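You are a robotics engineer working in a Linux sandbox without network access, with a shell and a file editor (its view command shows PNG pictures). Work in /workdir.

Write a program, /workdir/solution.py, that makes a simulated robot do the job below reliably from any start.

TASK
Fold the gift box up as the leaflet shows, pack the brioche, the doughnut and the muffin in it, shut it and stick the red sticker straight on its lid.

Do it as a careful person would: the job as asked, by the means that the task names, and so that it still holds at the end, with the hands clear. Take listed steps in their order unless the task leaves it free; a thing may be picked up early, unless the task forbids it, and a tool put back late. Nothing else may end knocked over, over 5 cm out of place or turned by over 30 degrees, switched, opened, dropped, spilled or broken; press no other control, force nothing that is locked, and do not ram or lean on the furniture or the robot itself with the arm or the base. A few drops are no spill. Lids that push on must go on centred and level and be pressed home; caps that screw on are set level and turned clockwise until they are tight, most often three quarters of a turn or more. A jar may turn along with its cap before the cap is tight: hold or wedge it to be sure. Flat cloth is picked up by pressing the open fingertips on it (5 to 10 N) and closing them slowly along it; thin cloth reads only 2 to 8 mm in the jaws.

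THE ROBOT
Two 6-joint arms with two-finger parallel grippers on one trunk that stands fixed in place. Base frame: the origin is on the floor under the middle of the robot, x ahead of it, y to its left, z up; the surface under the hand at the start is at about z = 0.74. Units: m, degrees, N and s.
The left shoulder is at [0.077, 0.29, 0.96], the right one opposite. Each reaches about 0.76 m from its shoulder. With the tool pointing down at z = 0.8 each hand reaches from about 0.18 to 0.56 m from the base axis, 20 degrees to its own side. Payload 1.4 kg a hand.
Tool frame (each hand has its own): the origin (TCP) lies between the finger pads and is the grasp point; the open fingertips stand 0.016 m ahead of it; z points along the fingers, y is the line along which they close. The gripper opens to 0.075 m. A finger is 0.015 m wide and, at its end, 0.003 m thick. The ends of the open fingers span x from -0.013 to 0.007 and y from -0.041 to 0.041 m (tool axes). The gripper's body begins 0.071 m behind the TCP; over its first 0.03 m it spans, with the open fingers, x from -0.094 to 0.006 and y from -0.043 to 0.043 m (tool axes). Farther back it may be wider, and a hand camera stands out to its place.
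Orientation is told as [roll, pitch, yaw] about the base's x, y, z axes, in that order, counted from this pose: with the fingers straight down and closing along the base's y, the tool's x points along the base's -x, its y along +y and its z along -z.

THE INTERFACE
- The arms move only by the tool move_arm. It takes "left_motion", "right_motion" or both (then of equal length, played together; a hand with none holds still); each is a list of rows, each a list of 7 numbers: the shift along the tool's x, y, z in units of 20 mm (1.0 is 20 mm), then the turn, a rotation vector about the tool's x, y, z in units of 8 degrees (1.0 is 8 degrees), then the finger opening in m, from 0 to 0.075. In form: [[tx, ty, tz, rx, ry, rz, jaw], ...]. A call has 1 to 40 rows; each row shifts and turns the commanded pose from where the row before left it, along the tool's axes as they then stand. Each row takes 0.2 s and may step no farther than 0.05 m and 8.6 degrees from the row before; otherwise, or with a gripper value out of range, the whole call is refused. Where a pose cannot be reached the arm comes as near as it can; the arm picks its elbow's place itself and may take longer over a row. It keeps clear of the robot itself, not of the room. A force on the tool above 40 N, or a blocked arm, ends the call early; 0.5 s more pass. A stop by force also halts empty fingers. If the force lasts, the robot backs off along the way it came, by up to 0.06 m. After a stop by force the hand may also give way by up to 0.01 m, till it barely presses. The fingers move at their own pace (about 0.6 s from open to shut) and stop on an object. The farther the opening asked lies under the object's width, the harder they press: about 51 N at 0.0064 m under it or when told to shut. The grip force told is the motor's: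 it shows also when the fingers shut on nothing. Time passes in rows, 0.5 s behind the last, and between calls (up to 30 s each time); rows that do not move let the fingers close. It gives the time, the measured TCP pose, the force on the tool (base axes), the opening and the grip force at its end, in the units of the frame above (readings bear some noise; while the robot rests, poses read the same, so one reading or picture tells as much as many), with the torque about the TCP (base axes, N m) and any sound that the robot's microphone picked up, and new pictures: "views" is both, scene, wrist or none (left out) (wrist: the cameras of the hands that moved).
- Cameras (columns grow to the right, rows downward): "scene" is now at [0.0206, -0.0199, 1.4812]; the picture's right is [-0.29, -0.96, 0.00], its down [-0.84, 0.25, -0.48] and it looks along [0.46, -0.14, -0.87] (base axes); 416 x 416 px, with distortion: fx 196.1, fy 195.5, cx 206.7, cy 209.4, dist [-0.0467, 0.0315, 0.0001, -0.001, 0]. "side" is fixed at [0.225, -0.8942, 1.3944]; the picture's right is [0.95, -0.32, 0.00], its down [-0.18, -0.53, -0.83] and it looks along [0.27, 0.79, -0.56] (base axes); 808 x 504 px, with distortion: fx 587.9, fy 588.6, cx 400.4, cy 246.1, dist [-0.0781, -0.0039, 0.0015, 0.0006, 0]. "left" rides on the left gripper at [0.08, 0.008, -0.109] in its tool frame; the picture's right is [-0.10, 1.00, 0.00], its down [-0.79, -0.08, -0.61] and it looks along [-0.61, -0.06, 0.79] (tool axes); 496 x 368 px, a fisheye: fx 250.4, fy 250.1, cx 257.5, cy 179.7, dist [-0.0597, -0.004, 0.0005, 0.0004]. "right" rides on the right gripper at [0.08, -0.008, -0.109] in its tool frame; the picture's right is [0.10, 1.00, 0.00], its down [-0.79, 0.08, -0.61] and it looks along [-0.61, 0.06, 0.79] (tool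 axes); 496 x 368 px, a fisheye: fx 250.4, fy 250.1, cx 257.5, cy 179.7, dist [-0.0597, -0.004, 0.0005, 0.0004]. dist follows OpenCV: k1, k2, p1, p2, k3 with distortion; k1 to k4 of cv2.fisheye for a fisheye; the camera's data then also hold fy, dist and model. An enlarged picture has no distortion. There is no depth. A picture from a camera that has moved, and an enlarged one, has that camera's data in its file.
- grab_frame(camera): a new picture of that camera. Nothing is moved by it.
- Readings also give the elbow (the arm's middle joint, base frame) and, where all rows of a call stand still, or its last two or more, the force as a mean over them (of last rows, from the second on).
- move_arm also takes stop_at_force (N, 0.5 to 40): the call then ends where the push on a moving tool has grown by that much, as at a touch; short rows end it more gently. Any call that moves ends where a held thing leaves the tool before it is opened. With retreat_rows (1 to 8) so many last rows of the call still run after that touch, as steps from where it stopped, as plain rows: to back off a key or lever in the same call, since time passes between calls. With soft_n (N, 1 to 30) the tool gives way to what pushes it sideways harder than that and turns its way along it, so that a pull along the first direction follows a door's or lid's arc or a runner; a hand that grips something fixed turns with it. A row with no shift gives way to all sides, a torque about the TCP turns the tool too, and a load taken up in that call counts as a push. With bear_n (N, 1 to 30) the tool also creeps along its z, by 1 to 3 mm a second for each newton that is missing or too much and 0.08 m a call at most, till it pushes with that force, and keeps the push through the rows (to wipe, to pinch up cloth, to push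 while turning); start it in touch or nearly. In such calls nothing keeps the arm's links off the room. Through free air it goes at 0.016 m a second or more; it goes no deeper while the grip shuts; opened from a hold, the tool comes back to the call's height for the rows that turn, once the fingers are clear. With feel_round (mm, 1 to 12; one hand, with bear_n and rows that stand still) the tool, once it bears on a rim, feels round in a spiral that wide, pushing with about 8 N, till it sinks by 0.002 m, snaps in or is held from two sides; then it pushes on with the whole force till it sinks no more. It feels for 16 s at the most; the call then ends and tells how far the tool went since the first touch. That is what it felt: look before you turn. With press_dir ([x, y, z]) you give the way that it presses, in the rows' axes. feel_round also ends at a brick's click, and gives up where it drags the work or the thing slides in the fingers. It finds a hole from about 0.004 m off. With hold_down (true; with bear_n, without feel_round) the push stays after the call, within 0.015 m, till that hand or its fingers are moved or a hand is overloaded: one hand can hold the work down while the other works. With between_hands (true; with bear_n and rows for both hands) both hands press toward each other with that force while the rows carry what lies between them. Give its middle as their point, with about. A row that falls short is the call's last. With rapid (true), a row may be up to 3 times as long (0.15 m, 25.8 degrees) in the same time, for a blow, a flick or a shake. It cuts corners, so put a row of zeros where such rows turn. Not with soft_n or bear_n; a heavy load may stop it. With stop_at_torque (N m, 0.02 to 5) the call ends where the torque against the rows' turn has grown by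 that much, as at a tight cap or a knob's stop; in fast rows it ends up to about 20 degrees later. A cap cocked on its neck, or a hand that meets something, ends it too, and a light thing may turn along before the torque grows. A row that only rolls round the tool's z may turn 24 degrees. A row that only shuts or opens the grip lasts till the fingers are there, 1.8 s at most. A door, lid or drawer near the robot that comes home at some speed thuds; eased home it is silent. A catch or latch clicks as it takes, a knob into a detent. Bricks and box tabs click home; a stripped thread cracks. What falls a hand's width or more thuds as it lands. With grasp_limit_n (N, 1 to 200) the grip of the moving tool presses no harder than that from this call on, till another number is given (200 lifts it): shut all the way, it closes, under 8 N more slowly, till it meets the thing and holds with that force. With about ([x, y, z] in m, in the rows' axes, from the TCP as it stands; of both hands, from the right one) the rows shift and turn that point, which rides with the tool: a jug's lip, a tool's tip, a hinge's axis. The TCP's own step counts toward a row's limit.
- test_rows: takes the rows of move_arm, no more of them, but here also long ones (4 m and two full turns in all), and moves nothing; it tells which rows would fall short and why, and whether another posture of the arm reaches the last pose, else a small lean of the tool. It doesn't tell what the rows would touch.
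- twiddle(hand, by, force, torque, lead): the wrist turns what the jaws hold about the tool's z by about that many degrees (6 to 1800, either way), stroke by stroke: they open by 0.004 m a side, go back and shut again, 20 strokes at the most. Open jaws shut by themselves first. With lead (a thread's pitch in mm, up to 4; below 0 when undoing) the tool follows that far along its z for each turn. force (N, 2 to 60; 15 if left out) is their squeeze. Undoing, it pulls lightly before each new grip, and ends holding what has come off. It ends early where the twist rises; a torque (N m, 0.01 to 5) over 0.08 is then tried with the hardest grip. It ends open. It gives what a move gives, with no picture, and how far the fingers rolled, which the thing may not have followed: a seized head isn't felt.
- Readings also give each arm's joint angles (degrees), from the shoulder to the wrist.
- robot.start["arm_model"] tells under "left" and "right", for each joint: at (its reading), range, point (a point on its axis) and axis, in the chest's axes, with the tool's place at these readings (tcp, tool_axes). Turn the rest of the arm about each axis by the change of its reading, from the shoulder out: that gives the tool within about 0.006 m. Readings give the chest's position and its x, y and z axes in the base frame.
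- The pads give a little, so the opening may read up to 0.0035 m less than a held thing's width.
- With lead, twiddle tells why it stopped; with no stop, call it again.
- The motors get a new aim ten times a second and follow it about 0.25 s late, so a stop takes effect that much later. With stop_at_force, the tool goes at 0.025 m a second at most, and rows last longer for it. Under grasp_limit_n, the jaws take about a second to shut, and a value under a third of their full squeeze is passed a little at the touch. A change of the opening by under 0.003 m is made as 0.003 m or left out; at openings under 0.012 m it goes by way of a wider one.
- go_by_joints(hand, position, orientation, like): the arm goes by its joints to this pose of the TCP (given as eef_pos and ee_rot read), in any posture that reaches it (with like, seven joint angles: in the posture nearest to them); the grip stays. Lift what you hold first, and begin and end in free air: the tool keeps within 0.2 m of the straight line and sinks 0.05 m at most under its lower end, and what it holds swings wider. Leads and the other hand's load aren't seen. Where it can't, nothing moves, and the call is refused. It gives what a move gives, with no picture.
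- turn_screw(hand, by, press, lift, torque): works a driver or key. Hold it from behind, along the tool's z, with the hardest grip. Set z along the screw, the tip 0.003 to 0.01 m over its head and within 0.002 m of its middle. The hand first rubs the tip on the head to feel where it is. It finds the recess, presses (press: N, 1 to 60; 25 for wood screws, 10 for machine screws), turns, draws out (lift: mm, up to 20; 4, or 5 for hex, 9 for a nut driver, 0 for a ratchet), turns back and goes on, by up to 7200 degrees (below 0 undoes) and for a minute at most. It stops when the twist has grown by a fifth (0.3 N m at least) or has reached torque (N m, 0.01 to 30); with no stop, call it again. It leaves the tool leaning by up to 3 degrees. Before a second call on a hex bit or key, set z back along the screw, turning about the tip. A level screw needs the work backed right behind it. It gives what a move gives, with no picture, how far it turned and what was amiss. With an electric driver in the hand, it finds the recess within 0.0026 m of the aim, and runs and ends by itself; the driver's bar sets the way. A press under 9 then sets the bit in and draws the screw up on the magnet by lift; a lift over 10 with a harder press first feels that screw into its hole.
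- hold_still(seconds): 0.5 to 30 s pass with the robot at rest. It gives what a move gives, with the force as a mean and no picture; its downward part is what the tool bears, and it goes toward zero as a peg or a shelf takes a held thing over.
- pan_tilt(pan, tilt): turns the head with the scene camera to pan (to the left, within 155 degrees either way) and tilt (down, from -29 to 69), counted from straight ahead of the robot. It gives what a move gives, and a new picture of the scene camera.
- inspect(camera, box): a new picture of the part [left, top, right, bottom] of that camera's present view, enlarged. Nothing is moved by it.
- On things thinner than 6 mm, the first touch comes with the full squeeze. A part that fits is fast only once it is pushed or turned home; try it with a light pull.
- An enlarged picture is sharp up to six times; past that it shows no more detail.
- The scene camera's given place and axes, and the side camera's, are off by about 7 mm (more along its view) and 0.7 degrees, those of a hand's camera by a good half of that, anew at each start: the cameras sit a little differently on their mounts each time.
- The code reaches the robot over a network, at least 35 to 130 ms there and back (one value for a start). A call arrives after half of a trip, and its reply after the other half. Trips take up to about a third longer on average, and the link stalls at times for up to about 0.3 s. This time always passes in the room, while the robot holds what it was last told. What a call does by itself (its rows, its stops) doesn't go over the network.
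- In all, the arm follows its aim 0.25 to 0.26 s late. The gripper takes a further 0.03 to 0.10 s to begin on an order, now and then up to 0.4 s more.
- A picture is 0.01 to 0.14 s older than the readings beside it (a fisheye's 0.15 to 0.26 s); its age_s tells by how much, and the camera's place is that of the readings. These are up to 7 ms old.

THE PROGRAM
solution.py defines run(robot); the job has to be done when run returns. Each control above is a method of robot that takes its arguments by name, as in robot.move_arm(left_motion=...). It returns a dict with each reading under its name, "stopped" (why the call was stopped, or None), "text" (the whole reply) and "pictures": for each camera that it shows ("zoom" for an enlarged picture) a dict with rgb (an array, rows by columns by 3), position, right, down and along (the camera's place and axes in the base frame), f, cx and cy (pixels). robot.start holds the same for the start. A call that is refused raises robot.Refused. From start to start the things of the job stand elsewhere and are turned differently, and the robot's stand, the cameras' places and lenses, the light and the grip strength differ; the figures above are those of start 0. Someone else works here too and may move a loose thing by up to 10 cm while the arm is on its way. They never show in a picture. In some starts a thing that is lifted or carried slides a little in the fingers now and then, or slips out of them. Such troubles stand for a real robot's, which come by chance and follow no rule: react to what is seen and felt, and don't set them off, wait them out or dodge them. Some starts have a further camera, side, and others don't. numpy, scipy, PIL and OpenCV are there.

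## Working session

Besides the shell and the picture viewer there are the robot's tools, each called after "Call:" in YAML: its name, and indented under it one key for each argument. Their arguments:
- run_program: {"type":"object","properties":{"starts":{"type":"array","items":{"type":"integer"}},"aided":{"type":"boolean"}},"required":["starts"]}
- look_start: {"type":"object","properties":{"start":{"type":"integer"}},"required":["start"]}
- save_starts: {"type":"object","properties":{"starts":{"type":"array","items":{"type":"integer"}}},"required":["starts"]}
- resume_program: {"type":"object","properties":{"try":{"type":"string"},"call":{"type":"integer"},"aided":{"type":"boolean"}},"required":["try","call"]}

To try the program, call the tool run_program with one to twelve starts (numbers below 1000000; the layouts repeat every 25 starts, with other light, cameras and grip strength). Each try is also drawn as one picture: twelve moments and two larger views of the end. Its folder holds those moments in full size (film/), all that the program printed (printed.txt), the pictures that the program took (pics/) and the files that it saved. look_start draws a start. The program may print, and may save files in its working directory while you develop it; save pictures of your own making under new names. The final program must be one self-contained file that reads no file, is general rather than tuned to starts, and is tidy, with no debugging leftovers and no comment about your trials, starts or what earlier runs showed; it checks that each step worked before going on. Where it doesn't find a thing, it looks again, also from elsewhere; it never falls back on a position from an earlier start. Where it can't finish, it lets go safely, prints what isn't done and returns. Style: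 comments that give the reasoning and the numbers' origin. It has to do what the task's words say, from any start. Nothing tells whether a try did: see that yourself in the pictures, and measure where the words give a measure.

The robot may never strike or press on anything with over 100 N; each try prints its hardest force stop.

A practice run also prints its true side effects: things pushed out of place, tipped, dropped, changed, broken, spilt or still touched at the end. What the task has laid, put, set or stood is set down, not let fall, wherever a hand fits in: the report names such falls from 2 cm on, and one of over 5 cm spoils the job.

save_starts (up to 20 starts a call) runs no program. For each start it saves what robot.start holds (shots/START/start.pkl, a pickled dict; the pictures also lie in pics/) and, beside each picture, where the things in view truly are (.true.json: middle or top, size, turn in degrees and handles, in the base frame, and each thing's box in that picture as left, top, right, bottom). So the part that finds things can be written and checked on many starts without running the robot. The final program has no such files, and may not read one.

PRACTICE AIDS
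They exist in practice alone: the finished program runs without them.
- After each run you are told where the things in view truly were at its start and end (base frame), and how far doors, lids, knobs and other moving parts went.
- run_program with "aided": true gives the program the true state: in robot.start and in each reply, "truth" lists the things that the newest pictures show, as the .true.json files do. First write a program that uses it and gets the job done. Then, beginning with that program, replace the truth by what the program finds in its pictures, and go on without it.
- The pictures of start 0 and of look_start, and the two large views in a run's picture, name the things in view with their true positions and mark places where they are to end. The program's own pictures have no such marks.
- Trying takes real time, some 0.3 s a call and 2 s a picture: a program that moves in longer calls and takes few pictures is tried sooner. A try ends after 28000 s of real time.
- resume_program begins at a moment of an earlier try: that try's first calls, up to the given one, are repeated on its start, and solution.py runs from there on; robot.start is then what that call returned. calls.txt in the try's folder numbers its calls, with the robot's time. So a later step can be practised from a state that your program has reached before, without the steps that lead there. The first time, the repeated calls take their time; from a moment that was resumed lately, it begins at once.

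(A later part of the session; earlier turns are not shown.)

```bash
cd /workdir && cat src/c_station.py src/c_work.py
```

```text
# ---------------------------------------------------------------- where on the table to work

ORIGIN = Box(np.eye(3), vec(0, 0, TABLE))


def footprint(shape):
    """Some points of a box that stands at the origin, in m from there."""
    Rs, ts = placed_frames(shape)
    edges = np.einsum("nij,nj->ni", Rs[OWNER], EDGE_AT) + ts[OWNER]
    return np.vstack([edges[::5], shape.surface()[::23]]) - ORIGIN.p


def find_station(box, shape, aims, hands, things, edge):
    """The place for the box, not far from where it is, at which the hands reach all the aims with
    ease, its shape is clear of things, and the table is under it. Shape and aims are those for a
    box at the origin; an aim is a side, its hand's goal, and perhaps where the other hand is
    meanwhile. Returns the place and its cost."""
    x, y, angle = np.mgrid[0.27:0.53:0.012, -0.2:0.201:0.02, -75:76:7.5].reshape(3, -1)
    R = np.concatenate([turn(np.outer(np.radians(angle), W)), box.R[None]])
    p = np.vstack([np.c_[x, y, x * 0 + TABLE], box.p])
    # While the front wall lies flat, a fingertip stands on the table before it.
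    front = -0.12 if max(abs(shape.angles[name]) for name in ("front", "back", "base")) < 20 else -0.06
    corners = p[:, None] + np.einsum("nij,kj->nki", R, [(u, k * v, 0) for u, v in ((-0.06, 0.1), (front, 0.04)) for k in (1, -1)])
    overhang = np.maximum(edge - corners[..., 0].min(1), 0)
    margin, room = np.where(overhang < 0.05, 18.0, -99), Room(things)
    for side, goal, *_ in aims:
        good = margin > -8
        wrench = np.hstack([R[good] @ goal.wrench[:3], R[good] @ goal.wrench[3:]]) if goal.wrench.any() else None
        ease = hands[side].ease(p[good] + R[good] @ (goal.p - ORIGIN.p), R[good] @ goal.R, goal.jaw, room, wrench)
        margin[good] = np.minimum(margin[good], ease)
    R, p, margin, overhang = (a[margin > -8] for a in (R, p, margin, overhang))
    if not len(p):
        return box, np.inf
    points = p[:, None] + np.einsum("nij,kj->nki", R, footprint(shape))
    gap = cKDTree(things[:, :2]).query(points[..., :2], distance_upper_bound=0.03)[0].min(1)
    way = np.linalg.norm(p - box.p, axis=1) + 0.15 * np.linalg.norm(rotvec(R @ box.R.T), axis=1)
    cost = (18 - margin)**2 / 20 + (np.maximum(0.03 - gap, 0) * 1000)**2 / 30 + overhang * 400 + way * 15 + 4 * (way > 1e-6)
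    R, p, cost = (a[np.argsort(cost)[:400]] for a in (R, p, cost))

    def arm(side, goal):
        return arm_balls(side, joints(side, p + R @ (goal.p - ORIGIN.p), R @ goal.R), goal.jaw)

    apart = np.full(len(p), 0.025)
    for side, goal, beside in (entry for entry in aims if len(entry) == 3):
        gaps = arms_apart(arm(side, goal), arm(-side, beside))
        # The gap between the hands themselves is the same at every place.
        gaps[:, :HAND_BALLS, :HAND_BALLS] = 1
        apart = np.minimum(apart, gaps.min((1, 2)))
    cost += (25 - 1000 * apart)**2 / 25
    best = np.argmin(cost)
    return Box(R[best], p[best], box.angles), cost[best]


def same_place(a, b):
    return np.allclose(a.p, b.p) and np.allclose(a.R, b.R)


def route(box, target, shape, things):
    """Places from the box to the target. It turns about its middle, on a bow that keeps it clear of things."""
    points = footprint(shape)
    middle = points.mean(0) * (1, 1, 0)
    start = box.p + box.R @ middle, box.R
    p, R = (np.array(column) for column in zip(start, *between(*start, target.p + target.R @ middle, target.R, 0.014, 4)))
    p = p - R @ middle
    swept, bow = p[:, None] + np.einsum("nij,kj->nki", R, points), np.sin(np.linspace(0, np.pi, len(p)))[:, None]
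    tree = cKDTree(things[:, :2])

    def cost(offset):
        gap = tree.query((swept + (bow * offset)[:, None])[..., :2], distance_upper_bound=0.02)[0].min(1)
        return np.sum(np.maximum(0.02 - gap, 0)**2) * 1e4 + 30 * np.linalg.norm(offset)

    steps = np.arange(-0.06, 0.061, 0.02)
    offset = min((vec(x, y, 0) for x in steps for y in steps), key=cost)
    return [Box(axes, place, box.angles) for axes, place in zip(R, p + bow * offset)]


# ---------------------------------------------------------------- the robot as a whole

class Worker:
    """Moves the hands, looks, and keeps what is known of the table."""

    def __init__(self, robot):
        self.robot, self.state = robot, robot.start
        self.hands = {side: Hand(self, side) for side in (1, -1)}
        self.clicks = self.jolts = 0
        self.head_mount = np.eye(3), np.zeros(3)
        self.wide = self.box = self.sticker = self.edge = self.left_edge = None
        self.fixed = np.zeros((0, 3))
        # The places of the pastries that stand on the table, and the v of those in the box.
        self.pastries, self.packed = {}, {}
        # The sides whose tabs are home, and how often each side has been tried.
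        self.locked, self.goes = set(), {1: 0, -1: 0}

    def call(self, name, **arguments):
        try:
            reply = getattr(self.robot, name)(**arguments)
        except self.robot.Refused as why:
            raise Trouble(f"the robot refused {name}: {why}") from None
        if "left_eef_pos" in reply:
            self.state = reply
        self.clicks += "".join(re.findall(r"heard: (.*)", reply["text"])).count("click")
        return reply

    def wait(self, seconds):
        self.call("hold_still", seconds=seconds)

    def move(self, goals, step=0.03, degrees=7.5, grip=None):
        """Takes one hand or both through their goals, in step. grip limits the squeeze."""
        before = {hand: (hand.command, hand.jaw, hand.goal) for hand in goals}
        rows, ends = {hand: [] for hand in goals}, []
        try:
            for stage in zip(*goals.values()):
                for hand, goal in zip(goals, stage):
                    rows[hand] += hand.rows_to(goal, step, degrees)
                ends.append(max(map(len, rows.values())))
                for hand in goals:
                    rows[hand] += [[0] * 6 + [hand.jaw]] * (ends[-1] - len(rows[hand]))
        except Trouble:
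            for hand in goals:
                hand.command, hand.jaw, hand.goal = before[hand]
            raise
        for hand in goals:
            hand.limit = grip or hand.limit
        for start in range(0, ends[-1], 40):
            row = self.send({hand: rows[hand][start:start + 40] for hand in goals})
            if row is not None:
                stage = np.searchsorted(ends, start + row, "right")
                # A goal that the robot keeps falling just short of is as good as reached.
                if self.jolts > 2 and all(np.linalg.norm(hand.pose()[0] - path[stage].p) < 0.02 for hand, path in goals.items()):
                    stage, self.jolts = stage + 1, 1
                if stage < len(ends):
                    self.move({hand: path[stage:] for hand, path in goals.items()}, step, degrees)
                return

    def send(self, rows):
        """Plays rows. Returns the row from which they have to be played again, if any."""
        motions = {hand.name + "_motion": np.array(part).tolist() for hand, part in rows.items()}
        reply = self.call("move_arm", grasp_limit_n=max(hand.limit for hand in rows), **motions)
        why = reply["stopped"] or "".join(re.findall(r".*out of reach.*", reply["text"]))
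        if not why:
            self.jolts = 0
            return None
        row = int((re.findall(r"row (\d+)", why) or [1])[0]) - 1
        for hand, part in rows.items():
            hand.jaw = part[row][6]
            hand.restart()
        # A panel that slides between the fingers, a jolt to the holding hand, or a small shortfall do no harm.
        self.jolts += 1
        short = [(float(m), float(degrees)) for m, degrees in re.findall(r"short by ([\d.]+) m and ([\d.]+) deg", why)]
        harmless = "left the tool" in why or not any(f"{hand.name} hand" in why for hand in rows)
        harmless |= bool(short) and all(m < 0.02 and degrees < 10 for m, degrees in short)
        # A stop takes the push off a hand that stood still, too.
        idle = {hand: hand.goal for hand in self.hands.values() if hand not in rows and reply["stopped"]}
        for hand in idle:
            hand.restart()
        if self.jolts > 6 or not harmless:
            raise Trouble(f"an arm stopped: {why}")
        for hand, goal in idle.items():
            hand.move(goal)
        return row

    def obstacles(self):
        ring = [(0.03 * cos(angle), 0.03 * sin(angle), z) for angle in range(0, 360, 45) for z in (-0.015, 0.015)]
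        return np.vstack([self.fixed, *(place + ring for place in self.pastries.values())])

    def room(self, hand):
        other = self.hands[-hand.side]
        points = self.obstacles() if self.box is None else np.vstack([self.box.surface(), self.obstacles()])
        return Room(points, arm_balls(other.side, other.q(), other.jaw))

    def beside(self, hand, goal):
        """The gap between the arms, with one hand at a goal."""
        arm = arm_balls(hand.side, joints(hand.side, goal.p, goal.R), goal.jaw)
        return arms_apart(arm, self.room(hand).balls)[HAND_BALLS:].min()

    def park(self, hand, swing=0):
        """Takes a hand out of the other's way, and out of the head camera's; swing turns it farther out."""
        shoulder, R = vec(0.06, 0.3 * hand.side, 0.98), rot(W, swing * hand.side)
        goal = Aim(shoulder + R @ vec(0.22, 0.12 * hand.side, swing / 1500), R @ tool(W - 0.3 * U, V), hand.jaw)
        if np.linalg.norm(hand.goal.p - goal.p) > 0.02:
            hand.travel(goal)

    def release(self):
        """Stops pushing, lets go, and takes both hands clear. Whatever of this fails, the rest is still tried."""
        low = [hand for hand in self.hands.values() if hand.pose()[0][2] < 0.94]
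        steps = (lambda hand: hand.move(Aim(*hand.pose(), hand.jaw)),
                 lambda hand: hand.laden or hand.grip(min(75, hand.width() * 1000 + 22)),
                 lambda hand: hand.move(hand.goal.backed(0.03), step=0.01),
                 lambda hand: hand.move(hand.goal.moved(vec(0, 0.01 * hand.side, 0.03)), step=0.015))
        for hand in self.hands.values():
            hand.lag, hand.holding = np.zeros(6), False
        for step, hand in (*product(steps, low), *product([self.park] * 2, self.hands.values())):
            self.jolts = 0
            with suppress(Trouble):
                step(hand)

    def balls(self):
        """Both arms as balls, to tell what they hide."""
        arms = [arm_balls(side, joints(side, *hand.pose()), hand.width()) for side, hand in self.hands.items()]
        return np.vstack([centres for centres, _ in arms]), np.hstack([radii for _, radii in arms])

    def tool_view(self, hand, crop=None):
        """A picture of the hand's camera, in the tool's axes."""
        if crop is None:
            view = View(self.call("grab_frame", camera=hand.name)["pictures"][hand.name])
        else:
            view = View(self.call("inspect", camera=hand.name, box=[int(n) for n in crop])["pictures"]["zoom"])
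        p, R = hand.reading()
        return view.move(R.T, -R.T @ p)

    def hand_view(self, hand):
        p, R = hand.pose()
        return self.tool_view(hand).move(*hand.mount).move(R, p)

    def head_view(self, centre, half):
        """An enlarged picture of the head camera, which shows so many m round a place."""
        size = np.clip(half * self.wide.focal[0] / np.linalg.norm(centre - self.wide.p), 35, 200)
        middle = np.clip(self.wide.project(centre), size, len(self.wide.rgb) - 1 - size)
        crop = [int(n) for n in (*middle - size, *middle + size)]
        return View(self.call("inspect", camera="scene", box=crop)["pictures"]["zoom"]).move(*self.head_mount)

    def calibrate(self, hand):
        """Finds from the open fingertips, dark over the bright card, how the camera sits on the hand."""
        # The corner of each fingertip that stands out in the picture, in the tool's axes.
        tips = np.array([(0.0055, k * (hand.width() / 2 + 0.0015), 0.016) for k in (-1, 1)])
        column, row = self.tool_view(hand).project(tips.mean(0))
        view = self.tool_view(hand, (column - 100, row - 74, column + 100, row + 74))
        grey = cv2.GaussianBlur(view.rgb.max(2).astype(np.float32), (0, 0), 0.8)
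        size, found = int(0.016 * view.focal[0] / 0.15), []
        for column, row in np.round(view.project(tips)).astype(int):
            left, top = max(0, column - size), max(0, row - size)
            patch = grey[top:row + int(1.5 * size), left:column + size]
            bright, dark = np.percentile(patch[:size // 3], 30), np.percentile(patch[-size // 2:], 15)
            finger = (patch < min((bright + dark) / 2, 1.5 * dark + 15)).astype(np.uint8)
            count, labels, stats, _ = cv2.connectedComponentsWithStats(finger)
            if count < 2:
                return
            rows, columns = np.nonzero(labels == 1 + np.argmax(stats[1:, 4]))
            found.append((left + columns[rows < rows.min() + size / 14].mean(), top + rows.min() - 0.5))
        rays, gap = view.rays(found), tips[1] - tips[0]
        normal = unit(np.cross(*rays))
        seen_gap = unit(gap - normal * (gap @ normal)) * np.linalg.norm(gap)
        depth = np.linalg.lstsq(np.c_[-rays[0], rays[1]], seen_gap, rcond=None)[0][0]
        R = turn(np.cross(unit(seen_gap), unit(gap)))
        place = tips[0] - R @ (depth * rays[0])
        self.note(f"mount {hand.name} {(place - view.p) * 1000} {np.degrees(rotvec(R))}")
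        if np.linalg.norm(place - view.p) < 0.018:
            hand.mount, hand.calibrated = (R, place - R @ view.p), True

    def calibrate_hands(self):
        """Calibrates each hand's camera that still needs it, if the hand reaches over the flat blank."""
        for side, hand in self.hands.items():
            goals = []
            for u, v, yaw in product((10, 50, 90), (-25, 0, 25), np.arange(-60, 31, 15) * side):
                R = rot(W, yaw) @ tool(W - 0.2 * U, V)
                # The camera looks past the fingertips at a spot that lies this far beyond them.
                goals.append(Aim(self.box.world((u, v, 90)) - rot(W, yaw) @ vec(0.07, 0, 0), R, 0.075))
            margins = hand.ease_of(goals, Room(self.obstacles()))
            if not hand.calibrated and margins.max() > 8:
                self.park(self.hands[-side])
                hand.travel(goals[np.argmax(margins)])
                self.calibrate(hand)
                self.look(hand)
                self.park(hand)

    def look(self, hand, **ranges):
        """Corrects where the hand is thought to be, and some hinges, by a picture of the box."""
        view, H = self.hand_view(hand), hand.error_map(hand.q())
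        # Friction leaves the arm somewhere else after each move, and the light box is easily nudged.
        doubt = hand.doubt + np.diag(np.r_[[0] * 6, [0.004] * 3, [0.01] * 3]**2)
        before = H @ doubt @ H.T
        box, twist, after, share = match_box(view, self.box, self.balls(), hand.pose()[0], before, ranges)
        self.note_look(hand, view, box, twist, after, share, ranges)
        # Either the box has been moved, which the head camera will show, or the hand is farther off than thought.
        far = np.linalg.norm(twist[:3]) > 2.5 * np.sqrt(np.trace(before[:3, :3]))
        if share < 0.4 or far and not (share > 0.6 and self.in_place()):
            hand.doubt = doubt
            raise Trouble(f"the {hand.name} camera does not find the box in its place")
        gain = doubt @ H.T @ np.linalg.inv(before)
        hand.error = hand.error - gain @ twist
        hand.doubt = doubt - gain @ (before - after[:6, :6]) @ gain.T
        self.box.angles.update({name: box.angles[name] for name in ranges})

    def in_place(self):
        """Whether the head camera sees the box where it is thought to be."""
        thought = self.box
        found = self.glance()
        seen, self.box = self.box, thought
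        return found and np.abs(seen.surface() - thought.surface()).max() < 0.007

    def approach(self, hand, goal, short=0.03, **ranges):
        """Travels to just short of the goal, and checks there where the hand truly is."""
        hand.travel(goal.backed(short))
        self.look(hand, **ranges)

    def glance(self, margin=0.05, search=False, **ranges):
        """Finds the box, and some hinges, with the head camera. Tells whether that worked."""
        surface = self.box.surface()
        centre = (surface.min(0) + surface.max(0)) / 2
        view, balls = self.head_view(centre, np.abs(surface - centre).max() + margin), self.balls()
        guesses = [self.box]
        if search:
            changes = [{}] + [{name: angle} for name, span in ranges.items() for angle in np.linspace(*span, 4)]
            guesses = search_box(view, list(map(self.box.folded, changes)), balls, range(-70, 71, 5), 0.18)[:4]
        doubt = np.diag(vec(0.012, 0.012, 0.001, 0.004, 0.004, 0.06)**2)
        for guess in guesses:
            box, _, after, share = match_box(view, guess, balls, guess.p, doubt, ranges)
            self.note_survey(view, box, after, share, ranges)
            if share > 0.65 and (np.sqrt(np.diag(after)[[0, 1, 5]]) < (0.0012, 0.0012, 0.008)).all():
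                angles = self.box.folded({name: box.angles[name] for name in ranges}).angles
                # The fit may have the box a little above or below the table, along the line of sight.
                place = view.p + (box.p - view.p) * (TABLE - view.p[2]) / (box.p[2] - view.p[2])
                self.box = Box(rot(W, heading(box.R)), place, angles)
                return True
        return False

    def survey(self, **ranges):
        """Glances at the box; if need be, again with the free hands out of the way, and then all round."""
        if self.glance(**ranges):
            return
        for hand in self.hands.values():
            if not hand.holding:
                self.park(hand)
        if not self.glance(0.1, **ranges) and not self.glance(0.15, True, **ranges):
            raise Trouble("the head camera does not find the box")

    def find_blank(self):
        """The first sight of the blank. As it lies flat on the table, it also shows how the camera sits."""
        self.head_mount, balls = (np.eye(3), np.zeros(3)), self.balls()
        middle = Box(np.eye(3), vec(0.4, 0, TABLE))
        box = search_box(self.head_view(middle.p, 0.55), [middle], balls, range(-180, 180, 6), 0.3)[0]
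        view = self.head_view(box.world((50, 0, 0)), 0.3)
        box, _, _, share = match_box(view, box, balls, view.p, np.diag(vec(0.02, 0.02, 0.009, 0.01, 0.01, 0.08)**2), {})
        if share < 0.6:
            raise Trouble("the head camera does not find the blank")
        R = turn(np.cross(box.R[:, 2], W))
        place = view.p + R @ (box.p - view.p)
        self.head_mount = R, view.p - R @ view.p + (TABLE - place[2]) * W
        self.box = Box(rot(W, heading(R @ box.R)), vec(*place[:2], TABLE))

    def file_pastry(self, view, name, near, half, balls):
        """Looks for a pastry in a picture, and keeps where it is, on the table or in the box."""
        def possible(points):
            return (points[:, 0] > self.edge) & (points[:, 1] < self.left_edge) & ~hidden(view.p, points, balls)

        place, score = find_pastry(view, name, near, half, possible)
        u, v, _ = self.box.local(place)
        self.note_pastry(view, name, place, score)
        if score > 0.4 and self.box.angles["back"] > 60 and abs(u) < 50 and abs(v) < 110:
            self.packed[name] = v
        elif score > 0.4:
            self.pastries[name] = place

    def find_pastries(self):
        for hand in self.hands.values():
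            if not hand.holding:
                self.park(hand)
        known, self.pastries, self.packed = self.pastries, {}, {}
        centre = vec(self.edge + 0.2, self.left_edge - 0.3, TABLE + 0.024)
        for half in (0.33, 0.55):
            view = self.head_view(centre, half)
            for name in self.missing():
                self.file_pastry(view, name, centre, half, self.balls())
            if not self.missing():
                return
        # An arm or the open lid may hide a pastry; the hand's camera checks its place before it is taken.
        self.pastries.update({name: known[name] for name in self.missing() & known.keys()})

    def missing(self):
        return PASTRIES.keys() - self.pastries.keys() - self.packed.keys()

    def search_pastries(self):
        """Looks with the left hand's camera for the pastries that the head camera has lost."""
        hand = self.hands[1]
        for x, y in product((0.14, 0.3), (0.15, 0.35)):
            spot = vec(self.edge + x, self.left_edge - y, TABLE + 0.022)
            goal = Aim(spot + vec(-0.08, 0, 0.21), tool(W - 0.5 * U, V), hand.jaw)
            if self.missing() and hand.ease_of([goal], self.room(hand))[0] > 0:
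                hand.travel(goal)
                view = self.hand_view(hand)
                for name in self.missing():
                    self.file_pastry(view, name, spot, 0.16, self.balls())
        self.park(hand)

    def find_sticker(self):
        """The sticker lies level on its feeder, 75 mm above the table. The right arm may hide it."""
        centre = vec(0.4, -0.38, TABLE + 0.075)
        self.park(self.hands[1])
        for swing in (0, 55, -70):
            self.park(self.hands[-1], swing)
            frame = search_sticker(self.head_view(centre, 0.25), centre, 0.3)
            if frame is not None:
                frame, share = fit_sticker(self.head_view(frame.p, 0.1), frame, self.balls(), (0.005, 0.005, 0.002), (1, 1, 4))
                if share > 0.7 and not hidden(self.wide.p, frame.world(sticker_outline()[0]), self.balls()).any():
                    self.sticker = Box(rot(W, heading(frame.R)), frame.p)
                    return
        raise Trouble("the head camera does not find the sticker")

    def get_bearings(self):
        self.wide = View(self.call("pan_tilt", pan=0, tilt=64)["pictures"]["scene"])
        for hand in self.hands.values():
            self.park(hand)
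        self.find_blank()
        whole = lambda: (self.head_view(vec(0.48, -0.05, TABLE), 0.9), self.balls())
        sights = [whole()]
        self.edge, self.left_edge, leaflets = map_table(sights[0][0])
        self.fixed = leaflets
        self.find_pastries()
        self.search_pastries()
        if self.missing():
            raise Trouble("not found: " + ", ".join(self.missing()))
        self.find_sticker()
        self.park(self.hands[-1], 55)
        sights.append(whole())
        # The feeder reaches 110 mm beyond the sticker.
        feeder = self.sticker.world(np.mgrid[-35:111:14.5, -60:61:15, -75:1:25].reshape(3, -1).T)
        self.fixed = np.vstack([leaflets, feeder, map_clutter(sights, self.sticker, self.edge)])
        self.note_map(sights)
        self.calibrate_hands()
```

```bash
cd /workdir && cat src/d_move.py src/f_sides.py
```

```text
# ---------------------------------------------------------------- moving the pastries and the box

def leaning(side, outward, forward=0, camera=-1):
    """Tool axes with the jaws along the box's u and the camera inward (1: outward). The hand leans
    out to its side, and toward the lid, by so many degrees."""
    return rot(V, forward) @ rot(U, -side * outward) @ tool(W, camera * side * U)


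def pastry_aim(place, yaw, height=0, jaw=34):
    """The hand round a pastry. It leans by 35 degrees, which keeps it clear of the open lid."""
    return Aim(vec(*place[:2], TABLE + 0.021 + height / 1000), rot(W, yaw) @ rot(V, -35) @ tool(W, V), jaw / 1000)


def press_aim(side, tip, towards, lean, push):
    """Shut fingers that push at a point of the table. They lean to the shoulder as it lies from towards."""
    R = tool(W + lean * unit(vec(0.06, 0.3 * side, TABLE) - towards), rot(W, 20 * side) @ V)
    lever = R @ fingertip(0, 0)
    return Aim(tip - lever, R, 0, np.r_[push, np.cross(lever, push)])


def hold_aim(box, side, jaw=0):
    """The upright front wall in the jaws, 30 mm deep, on the hand's own side."""
    return aim(box, box.on("front", -78, 55 * side, front=87), leaning(side, 25, -3, 1), jaw)


class Mover(Worker):
    def best_yaw(self, *places):
        """The direction from which the left hand takes a pastry best at all these places, and its margin."""
        yaws = np.arange(-120, 46, 15)
        goals = [pastry_aim(place, yaw, height, 70) for yaw in yaws for place in places for height in (12, 65)]
        hand = self.hands[1]
        margins = np.minimum(hand.ease_of(goals, self.room(hand)), 20).reshape(len(yaws), -1).min(1)
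        best = np.argmax(margins - np.abs(yaws + 15) / 20)
        return yaws[best], margins[best]

    def off_card(self, places):
        """How far the middle of a pastry's foot is from the card."""
        return cKDTree(self.box.surface()).query(places - 0.022 * W)[0]

    def grasp(self, name, yaw_for):
        """Closes the left hand round a pastry; yaw_for gives the hand's direction for a place."""
        hand, place = self.hands[1], self.pastries.pop(name)

        def spot(half):
            view = self.hand_view(hand)
            seen, score = find_pastry(view, name, vec(*place[:2], TABLE + 0.022), half)
            self.note_pastry(view, name, seen, score)
            if score < 0.25:
                raise Trouble(f"the left camera does not find the {name}")
            return seen

        for _ in range(3):
            yaw = yaw_for(place)
            hand.travel(pastry_aim(place, yaw, 60, 72))
            seen = spot(0.11)
            if np.linalg.norm(seen - place) < 0.03:
                break
            place = seen
        # The card's glow changes a pastry's colours from close by, so there the card itself is the landmark.
        by_card = self.off_card(place) < 0.045
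        if by_card:
            self.look(hand)
        hand.move(pastry_aim(place if by_card else seen, yaw, 28, 72))
        hand.settle()
        if not by_card:
            place = seen
            place = spot(0.02)
        # Fingers that reach down to the table would pinch the card along with the pastry.
        high = 5 * by_card
        hand.move(pastry_aim(place, yaw, 28, 72), pastry_aim(place, yaw, high, 72), step=0.012)
        hand.settle()
        # A pastry of 50 mm pushes back with about 1 N at 34 mm, far under what dents it.
        hand.grip(34, 4)
        hand.laden = place, yaw, high
        self.note(f"taken {name} {yaw} {high}", hand, name)

    def take(self, name, *later):
        hand = self.hands[1]
        self.grasp(name, lambda place: self.best_yaw(place, *later)[0])
        hand.move(pastry_aim(*hand.laden[:2], 45), step=0.012)
        return hand.laden[1]

    def pull_free(self, name, lift):
        """A pastry that stands on the blank clings to it. So the right hand holds the blank down,
        in line with the pull, while the left hand lifts the pastry by some mm and works it off."""
        hand, other, place = self.hands[1], self.hands[-1], self.pastries.pop(name)
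        room, ways = Room(self.obstacles()), []
        self.pastries[name] = place
        for yaw in range(-90, 46, 15):
            line = place + np.arange(0, 0.11, 0.005)[:, None] * (rot(W, yaw) @ V)
            free = (self.off_card(line) > 0.04) & (line[:, 1] < self.left_edge - 0.035) & (line[:, 0] > self.edge + 0.035)
            margin = hand.ease_of([pastry_aim(p, yaw, 5, 70) for p in (place, line[free.argmax()])], room).min()
            ways.append((min(margin, 8) - free.argmax() - 99 * (not free.any()), yaw, line[free.argmax()] - place))
        _, yaw, way = max(ways, key=itemgetter(0))
        start = pastry_aim(place, yaw, 5, 72)
        room = Room(self.obstacles(), arm_balls(1, joints(1, start.p, start.R), start.jaw))
        spots = self.box.surface()[::7]
        spots = spots[cKDTree(footprint(self.shape())[:len(OWNER) // 5]).query(self.box.local(spots) / 1000)[0] > 0.014]
        margins = other.ease_of([press_aim(-1, spot, spot, 0.4, 0 * W) for spot in spots], room)
        spot = spots[np.argmax(np.minimum(margins, 15) - 100 * np.abs(np.cross(spots - place, rot(W, yaw) @ V)[:, 2]))]
        self.note(f"pull {name} yaw {yaw} way {way * 1000} pin {self.box.local(spot)} {margins.max():.0f}")
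        pin = press_aim(-1, spot, spot, 0.4, -12 * W)
        self.approach(other, pin.backed(0), 0.025)
        other.move(pin.backed(0.006), pin.backed(0), pin, step=0.01)
        self.grasp(name, lambda place: yaw)
        place, _, high = hand.laden
        hand.grip(30, 4)
        # Turning it to and fro uses up the friction that would resist the pull.
        turns = [pastry_aim(place + way * k, yaw + twist, high + lift, 30)
                 for k, twist in ((0, 0), (0.3, 14), (0.5, -14), (0.7, 14), (0.85, -14), (1, 14), (1, -14), (1, 0))]
        hand.move(*turns, step=0.006)
        self.wait(2)
        self.note(f"pulled {lift}", hand, name)
        self.set_down(place + way, yaw, -high)
        other.move(pin.backed(0), pin.backed(0.04), step=0.015)
        self.find_pastries()
        self.survey()

    def set_down(self, place, yaw, floor=0):
        hand = self.hands[1]
        height = floor + hand.laden[2]
        hand.move(pastry_aim(place, yaw, height + 12), step=0.02)
        hand.settle()
        hand.move(pastry_aim(place, yaw, height), step=0.008)
        hand.settle(tolerance=0.003, rounds=1)
        self.note("put", hand, "pastry")
        hand.laden = None
        hand.grip(58, 4)
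        hand.move(pastry_aim(place, yaw, 70, 58), step=0.02)

    def release(self):
        """A pastry that is still in the air is first put back where it came from."""
        hand = self.hands[1]
        if hand.laden and hand.pose()[0][2] > TABLE + 0.04:
            with suppress(Trouble):
                hand.travel(pastry_aim(*hand.laden[:2], 66))
                self.set_down(*hand.laden[:2])
        hand.laden = None
        super().release()

    def put_aside(self, name, gap, work):
        """Takes a pastry to a spot with a wide gap, far to the left and not in line with the work."""
        place = self.pastries.pop(name)
        spots = np.mgrid[self.edge + 0.045:0.66:0.015, 0:self.left_edge - 0.042:0.008, place[2]:1].reshape(3, -1).T
        spots[:, 1] += self.left_edge - 0.042 - spots[:, 1].max()
        clear = np.minimum(gap(spots), cKDTree(self.obstacles()).query(spots)[0] - 0.025)
        cost = np.maximum(30 - 1000 * clear, 0)**2 / 100 - 25 * spots[:, 1] - 15 * np.minimum(np.abs(spots[:, 0] - work.p[0]), 0.16)
        reach = [joint_margin(joints(1, spots + 0.04 * W, pastry_aim(place, yaw).R)) for yaw in (-90, -45, 0)]
        spots = spots[np.argsort(cost + 99 * (np.max(reach, 0) < 12))[:90:2]]
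        spot = next((spot for spot in spots if self.best_yaw(place, spot)[1] > 4), spots[0])
        self.pastries[name] = place
        yaw = self.take(name, spot)
        self.hands[1].move(pastry_aim(spot, yaw, 45))
        self.set_down(spot, yaw)
        self.pastries[name] = spot
        self.find_pastries()

    def shape(self, **angles):
        return Box(ORIGIN.R, ORIGIN.p, {**self.box.angles, **angles})

    def station(self, shape, aims, pastries=True):
        return find_station(self.box, shape, aims, self.hands, self.obstacles() if pastries else self.fixed, self.edge)

    def best_side(self, shape, aims):
        """The side whose hand does a step best, given the step's aims for a side."""
        return min(self.hands, key=lambda side: self.station(shape, aims(side), False)[1])

    def handiest(self, goals):
        """The hand that reaches its goals best where the box stands now."""
        room = Room(self.obstacles())
        return max(self.hands.values(), key=lambda hand: hand.ease_of(goals(hand.side), room).min())

    def make_room(self, shape, aims):
        """The best place for the box, once the pastries that are in the way have been put aside."""
        target, cost = self.station(shape, aims)
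        best, least = self.station(shape, aims, False)
        if np.isinf(least):
            raise Trouble("there is no place on the table where the hands reach all that they must")
        # Moving pastries is only worth it for some 10 degrees or mm of margin.
        target = best if cost > least + 6 else target
        self.note(f"station {target.p[:2] * 1000} {heading(target.R):.0f} cost {cost:.1f} free {least:.1f}")
        swept = [place.p + footprint(shape) @ place.R.T for place in route(self.box, target, shape, self.fixed)]
        tree = cKDTree(np.vstack(swept)[:, :2])
        goals = [(side, goal.carried(ORIGIN, target)) for side, goal, *_ in aims]
        arms = [arm_balls(side, joints(side, goal.p, goal.R), goal.jaw) for side, goal in goals]
        centres, radii = np.vstack([centres for centres, _ in arms]), np.hstack([radii for _, radii in arms])

        def gap(places):
            from_hands = np.min(np.linalg.norm(places[:, None] - centres, axis=-1) - radii, 1)
            return np.minimum(tree.query(places[:, :2])[0], from_hands) - 0.028

        for name in sorted(self.pastries, key=lambda name: -self.pastries[name][0]) * 2:
            if name in self.pastries and gap(self.pastries[name][None])[0] < 0.008:
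                self.let_go(self.hands[1])
                self.put_aside(name, gap, target)
                if not any(hand.holding for hand in self.hands.values()):
                    stays = same_place(target, self.box)
                    self.survey()
                    target = self.box if stays else target
        return target

    def pinch(self, hand, limit=200):
        """Shuts the jaws on the card, which is 1.5 mm thick and reads 1.2 to 2."""
        hand.grip(0, limit)
        self.check_grip(hand)

    def check_grip(self, hand):
        if not 0.0007 < hand.width() < 0.004:
            hand.holding = False
            raise Trouble(f"the {hand.name} hand does not have the card")

    def hold(self, hand):
        """Takes the box by its front wall."""
        if hand.holding:
            return
        self.let_go(self.hands[-hand.side])
        self.park(self.hands[-hand.side])
        self.approach(hand, hold_aim(self.box, hand.side, 40), 0.045, front=(60, 100))
        hand.move(hold_aim(self.box, hand.side, 40))
        hand.settle()
        self.pinch(hand)
        hand.holding, self.box.angles["front"] = True, 87
        self.note("holding", hand)

    def let_go(self, hand):
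        if hand.holding:
            hand.lag, hand.holding = np.zeros(6), False
            hand.move(hand.goal.backed(0))
            hand.grip(40)
            hand.move(hand.goal.backed(0.045))
            self.park(hand)
            self.survey()

    def carry(self, hand, target, shape):
        """Takes the box, which the hand holds, to another place, 4 mm above the table."""
        box, held = self.box, hand.goal
        if same_place(box, target):
            return
        places = route(box, target, shape, self.obstacles())
        hand.move(*[held.carried(box, place).moved(0.004 * W) for place in places], held.carried(box, target))
        hand.settle([W])
        self.box = Box(target.R, target.p, box.angles)
        self.note(f"carried {target.p[:2] * 1000} {heading(target.R):.0f}", hand)
        self.check_grip(hand)

    def move_box(self, holder, shape, aims):
        """Sets the box where the hands reach the aims, and leaves it in the holder's grip."""
        target = self.make_room(shape, [*aims, (holder.side, hold_aim(shape, holder.side))])
        self.hold(holder)
        if not same_place(self.box, target):
            self.park(self.hands[-holder.side])
        self.carry(holder, target, shape)


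# ---------------------------------------------------------------- the ears and the side walls

def ear_aim(box, side, wall, angle, off=5, force=0):
    """Shut fingers on the outside of an ear, 34 mm from its crease. At the back ear the hand leans
    out round the lid's wing, and then away from the lid."""
    name, end = f"{wall}_ear{SIDE_NAME[side]}", 1 if wall == "back" else -1
    height = np.interp(angle, (40, 130), (30, 15))
    tip, onward = (box.on(name, end * (52 + height), 147.5 * side, lift, **{name: angle}) for lift in (-off, 1 - off))
    if wall == "back":
        R = leaning(side, np.interp(angle, (40, 110), (38, 20)), np.interp(angle, (10, 100), (0, -23)))
    else:
        R = leaning(side, 22, np.interp(angle, (60, 145), (-12, 4)))
    return aim(box, tip, R, 0, 0, force * (onward - tip))


def hook_aim(box, side, back, off=0):
    """The rear finger hooked 16 mm over the top edge of the open lid. Leaning so far back, the hand reaches it anywhere."""
    R = leaning(side, 20, -38, 1)
    edge = box.on("tuck", 260, 70 * side, back=back, lid=0, tuck=0)
    return aim(box, edge + R @ vec(0, off * side, 16), R, 50, side)


def flap_aim(box, side, v, z, lean, jaw=0, push=(0, 0, 0)):
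    """The outer fingertip at a place beside the box, with the jaws across the side wall."""
    R = rot(U, -side * lean) @ rot(V, -25) @ tool(W, V)
    return aim(box, (-15, v * side, z), R, jaw, side, vec(*push) * (1, side, 1))


class Sides(Walls):
    def fold_ear(self, hand, wall):
        box, side, holder = self.box, hand.side, self.hands[-hand.side]
        name, held = f"{wall}_ear{SIDE_NAME[side]}", holder.goal
        if wall == "front":
            # On a wall that leans in, the ear would dig into the base.
            holder.move(held.carried(box, box.turned(V, (-52, 0, 0), -5)).pushing(-18 * W))
            box.angles["front"] = 82
        self.approach(hand, ear_aim(box, side, wall, 0, 16), 0.04, back=(50, 95))
        hand.move(ear_aim(box, side, wall, 0, 16))
        hand.settle()
        goals = []
        for angle in np.linspace(10, 150, 11):
            if wall == "back":
                # The push on the back ear first draws its wall upright and in the end leans it back.
                box.angles["back"] = np.interp(angle, (10, 40, 100, 150), (78, 86, 86, 80))
            goals.append(ear_aim(box, side, wall, angle, force=0.5 + angle / 120))
        hand.move(*goals, step=0.012)
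        hand.settle()
        self.wait(4)
        self.note(name, hand)
        stuck = hand.catch_up() > 0.015
        hand.lag = np.zeros(6)
        hand.move(*[ear_aim(box, side, wall, angle) for angle in (130, 110, 90, 70)], step=0.015)
        self.move({hand: [hand.goal.backed(0.05)], holder: [held]})
        box.angles.update({name: 40 if stuck else 86, "front": 87})
        self.park(hand)
        self.survey(back=(50, 95), **{name: (0, 66 if stuck else 100)})

    def draw_lid(self, hand):
        """The lid's weight has opened the back wall, whose ear would then prop up the side's top.
        The wall stays at 82 degrees at best and any jolt lets it sink, so this comes last of all."""
        box, side = self.box, hand.side
        at = lambda *args: hook_aim(box, side, *args)
        self.approach(hand, at(box.angles["back"], 18), 0.04, back=(50, 95))
        hand.move(at(box.angles["back"], 18), at(85), at(93), step=0.012)
        self.note("drawn", hand)
        hand.move(at(82, 18), at(82, 18).backed(0.04), step=0.012)
        box.angles.update(back=82, lid=1)
        self.note("let", hand)

    def lift_flap(self, hand):
        """The holder tilts the box, so that a finger gets under the flat flap and can bend it up a little."""
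        box, side, holder = self.box, hand.side, self.hands[-hand.side]
        at = lambda *args: flap_aim(box, side, *args)
        held, name = holder.goal, "outer" + SIDE_NAME[side]
        self.approach(hand, at(255, 16, 50), 0.02)
        # The box is lifted first; on the table it would turn in the jaws instead of tilting.
        holder.move(held.moved(0.009 * W))
        holder.settle(most=3, tolerance=0.003)
        holder.move(held.carried(box, box.turned(U, (0, -116 * side, 0), 7 * side)).moved(0.002 * W))
        holder.settle(most=3, tolerance=0.002)
        hand.move(at(255, 14, 50))
        hand.settle()
        self.note("tilted", holder)
        hand.move(at(200, 14, 50), step=0.015)
        holder.lag = np.zeros(6)
        holder.move(*[held.backed(0)] * 3, held.pushing(-18 * W))
        hand.move(at(180, 34, 50), at(172, 38, 50, 18), step=0.008)
        self.note("under", hand)
        hand.move(at(200, 20, 50), at(265, 22, 50), step=0.015)
        box.angles[name] = 24
        self.park(hand)
        self.survey(**{name: (0, 34)})
        self.note(f"lifted {self.box.angles[name]:.0f}", hand)

    def roll_side(self, hand):
        """One finger raises the outer wall, while the other one curls the rest over the ears."""
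        name, at = "outer" + SIDE_NAME[hand.side], lambda *args: flap_aim(self.box, hand.side, *args)
        way = [at(175, 30, 52, 48)]
        if self.box.angles[name] <= 35:
            way = [at(255, 14, 50), at(200, 14, 50), at(180, 34, 50), at(174, 38, 50, 48)]
        self.approach(hand, way[0], 0.025)
        hand.move(way[0])
        hand.settle()
        hand.move(*way, at(151, 42, 52, 48), step=0.008)
        self.note("up", hand)
        # This is how the flap comes to rest, should it be let go before its tabs are home.
        self.box = self.box.folded({name: 51})
        hand.move(at(120, 42, 52, 48, (0, -2, 0)), step=0.008)
        hand.move(*[at(119, 42, lean, 40 + lean / 6, (0, -1.5, -1)) for lean in (38, 25, 12, 0)], degrees=4)
        hand.settle()
        self.note("over", hand)

    def lock_side(self, hand):
        """Squeezes the inner wall upright and rocks it inward. Tells whether both its tabs have clicked home."""
        at, clicks = lambda *args: flap_aim(self.box, hand.side, *args), self.clicks
        hand.move(at(118, 38, 0, 32), at(118, 30, 0, 26), step=0.005)
        for squeeze in (30, 50, 50):
            hand.move(at(118, 15, 0, 26), step=0.005)
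            hand.grip(0, squeeze)
            self.note("squeezed", hand)
            _, v, z = np.abs(hand.tip())
            # The robot ends the rocking where the arms come too near each other.
            with suppress(Trouble):
                for lean in range(0, -26, -5):
                    goal = at(v - 2, z, lean, 0, (0, 0, -8))
                    if self.clicks < clicks + 2 and (lean > -15 or self.beside(hand, goal) > -0.01):
                        hand.move(goal, step=0.01)
                        self.note(f"rocked {lean} {self.beside(hand, goal) * 1000:.0f}", hand)
            hand.move(hand.goal.backed(0))
            hand.grip(14)
            hand.move(at(118, z, 0, 20), step=0.005)
            if self.clicks >= clicks + 2:
                break
        hand.grip(26)
        hand.move(hand.goal.moved(0.07 * W))
        return self.clicks >= clicks + 2

    def side_aims(self, side):
        """The aims for the back ear, for the front ear, and for the side wall."""
        upright = self.shape(back=85)
        ears = [[ear_aim(upright, side, wall, 0, 16).backed(0.04)] + [ear_aim(upright, side, wall, angle) for angle in (0, 80, 150)]
                for wall in ("back", "front")]
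        wall = [flap_aim(upright, side, *place) for place in ((272, 28, 50), (255, 14, 50), (120, 42, 50))]
        wall += [flap_aim(upright, side, 117, 17, -18, 0, (0, 0, -8)), hook_aim(upright, side, 74, 18), hook_aim(upright, side, 93)]
        return [[(side, goal, hold_aim(upright, -side)) for goal in goals] for goals in (*ears, wall)]

    def clamp(self, holder, aims, *later):
        """Holds the box down at a place for the aims; if it can, at one that suits the later aims too."""
        shape, together = self.shape(back=85), sum(later, aims)
        if self.station(shape, [*together, (holder.side, hold_aim(shape, holder.side))])[1] < 9:
            aims = together
        self.move_box(holder, shape, aims)
        holder.move(holder.goal.pushing(-18 * W))
        self.survey(back=(50, 95))

    def prepare_side(self, hand):
        """Folds both ears in, and lifts the flap."""
        holder, s, aims = self.hands[-hand.side], SIDE_NAME[hand.side], self.side_aims(hand.side)
        for stage, wall in [(0, "back"), (1, "front")] * 2:
            if self.box.angles[f"{wall}_ear{s}"] < 70:
                self.clamp(holder, *aims[stage:])
                self.fold_ear(hand, wall)
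        if min(self.box.angles["back_ear" + s], self.box.angles["front_ear" + s]) < 50:
            raise Trouble(f"the {hand.name} ears do not stay folded")
        for _ in range(3):
            self.clamp(holder, aims[2])
            self.lift_flap(hand)
            if self.box.angles["outer" + s] > 10:
                return
        raise Trouble(f"the {hand.name} hand does not get under the flap")

    def build_side(self, hand):
        side, holder, name = hand.side, self.hands[-hand.side], "outer" + SIDE_NAME[hand.side]
        aims = self.side_aims(side)[2]
        if self.box.angles[name] <= 10:
            self.prepare_side(hand)
        self.clamp(holder, aims)
        if not self.locked:
            self.draw_lid(hand)
        if self.box.angles[name] > 76:
            self.approach(hand, flap_aim(self.box, side, 118, 70, 0, 32))
        else:
            self.roll_side(hand)
        clicked = self.lock_side(hand)
        self.note("rest", hand)
        self.park(hand)
        self.box = self.box.folded({"front": 89, "back": 87 if clicked else 82, "lid": 0, name: 90})
        self.box.angles.update({wall + "_ear" + SIDE_NAME[side]: 90 for wall in ("front", "back")})
        # Only the tabs keep the wall upright.
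        self.survey(**{name: (0, 93)})
        if self.box.angles[name] <= 76 or not clicked and self.goes[side] < 3:
            raise Trouble(f"the {hand.name} side does not click home")
        self.box.angles[name] = 90
        self.locked.add(side)

    def build_sides(self):
        self.survey(**{"outer" + SIDE_NAME[side]: (0, 93) for side in self.hands.keys() - self.locked})
        self.find_pastries()
        # The side with more room comes first; without its flap, the box can be moved away from what crowds the other.
        # A side that has failed comes last, since the other one, once locked, keeps the back wall upright for it.
        cost = lambda side: (self.goes[side], self.station(self.shape(back=85), self.side_aims(side)[2])[1])
        for side in sorted(self.hands.keys() - self.locked, key=cost):
            self.goes[side] += 1
            self.build_side(self.hands[side])
```

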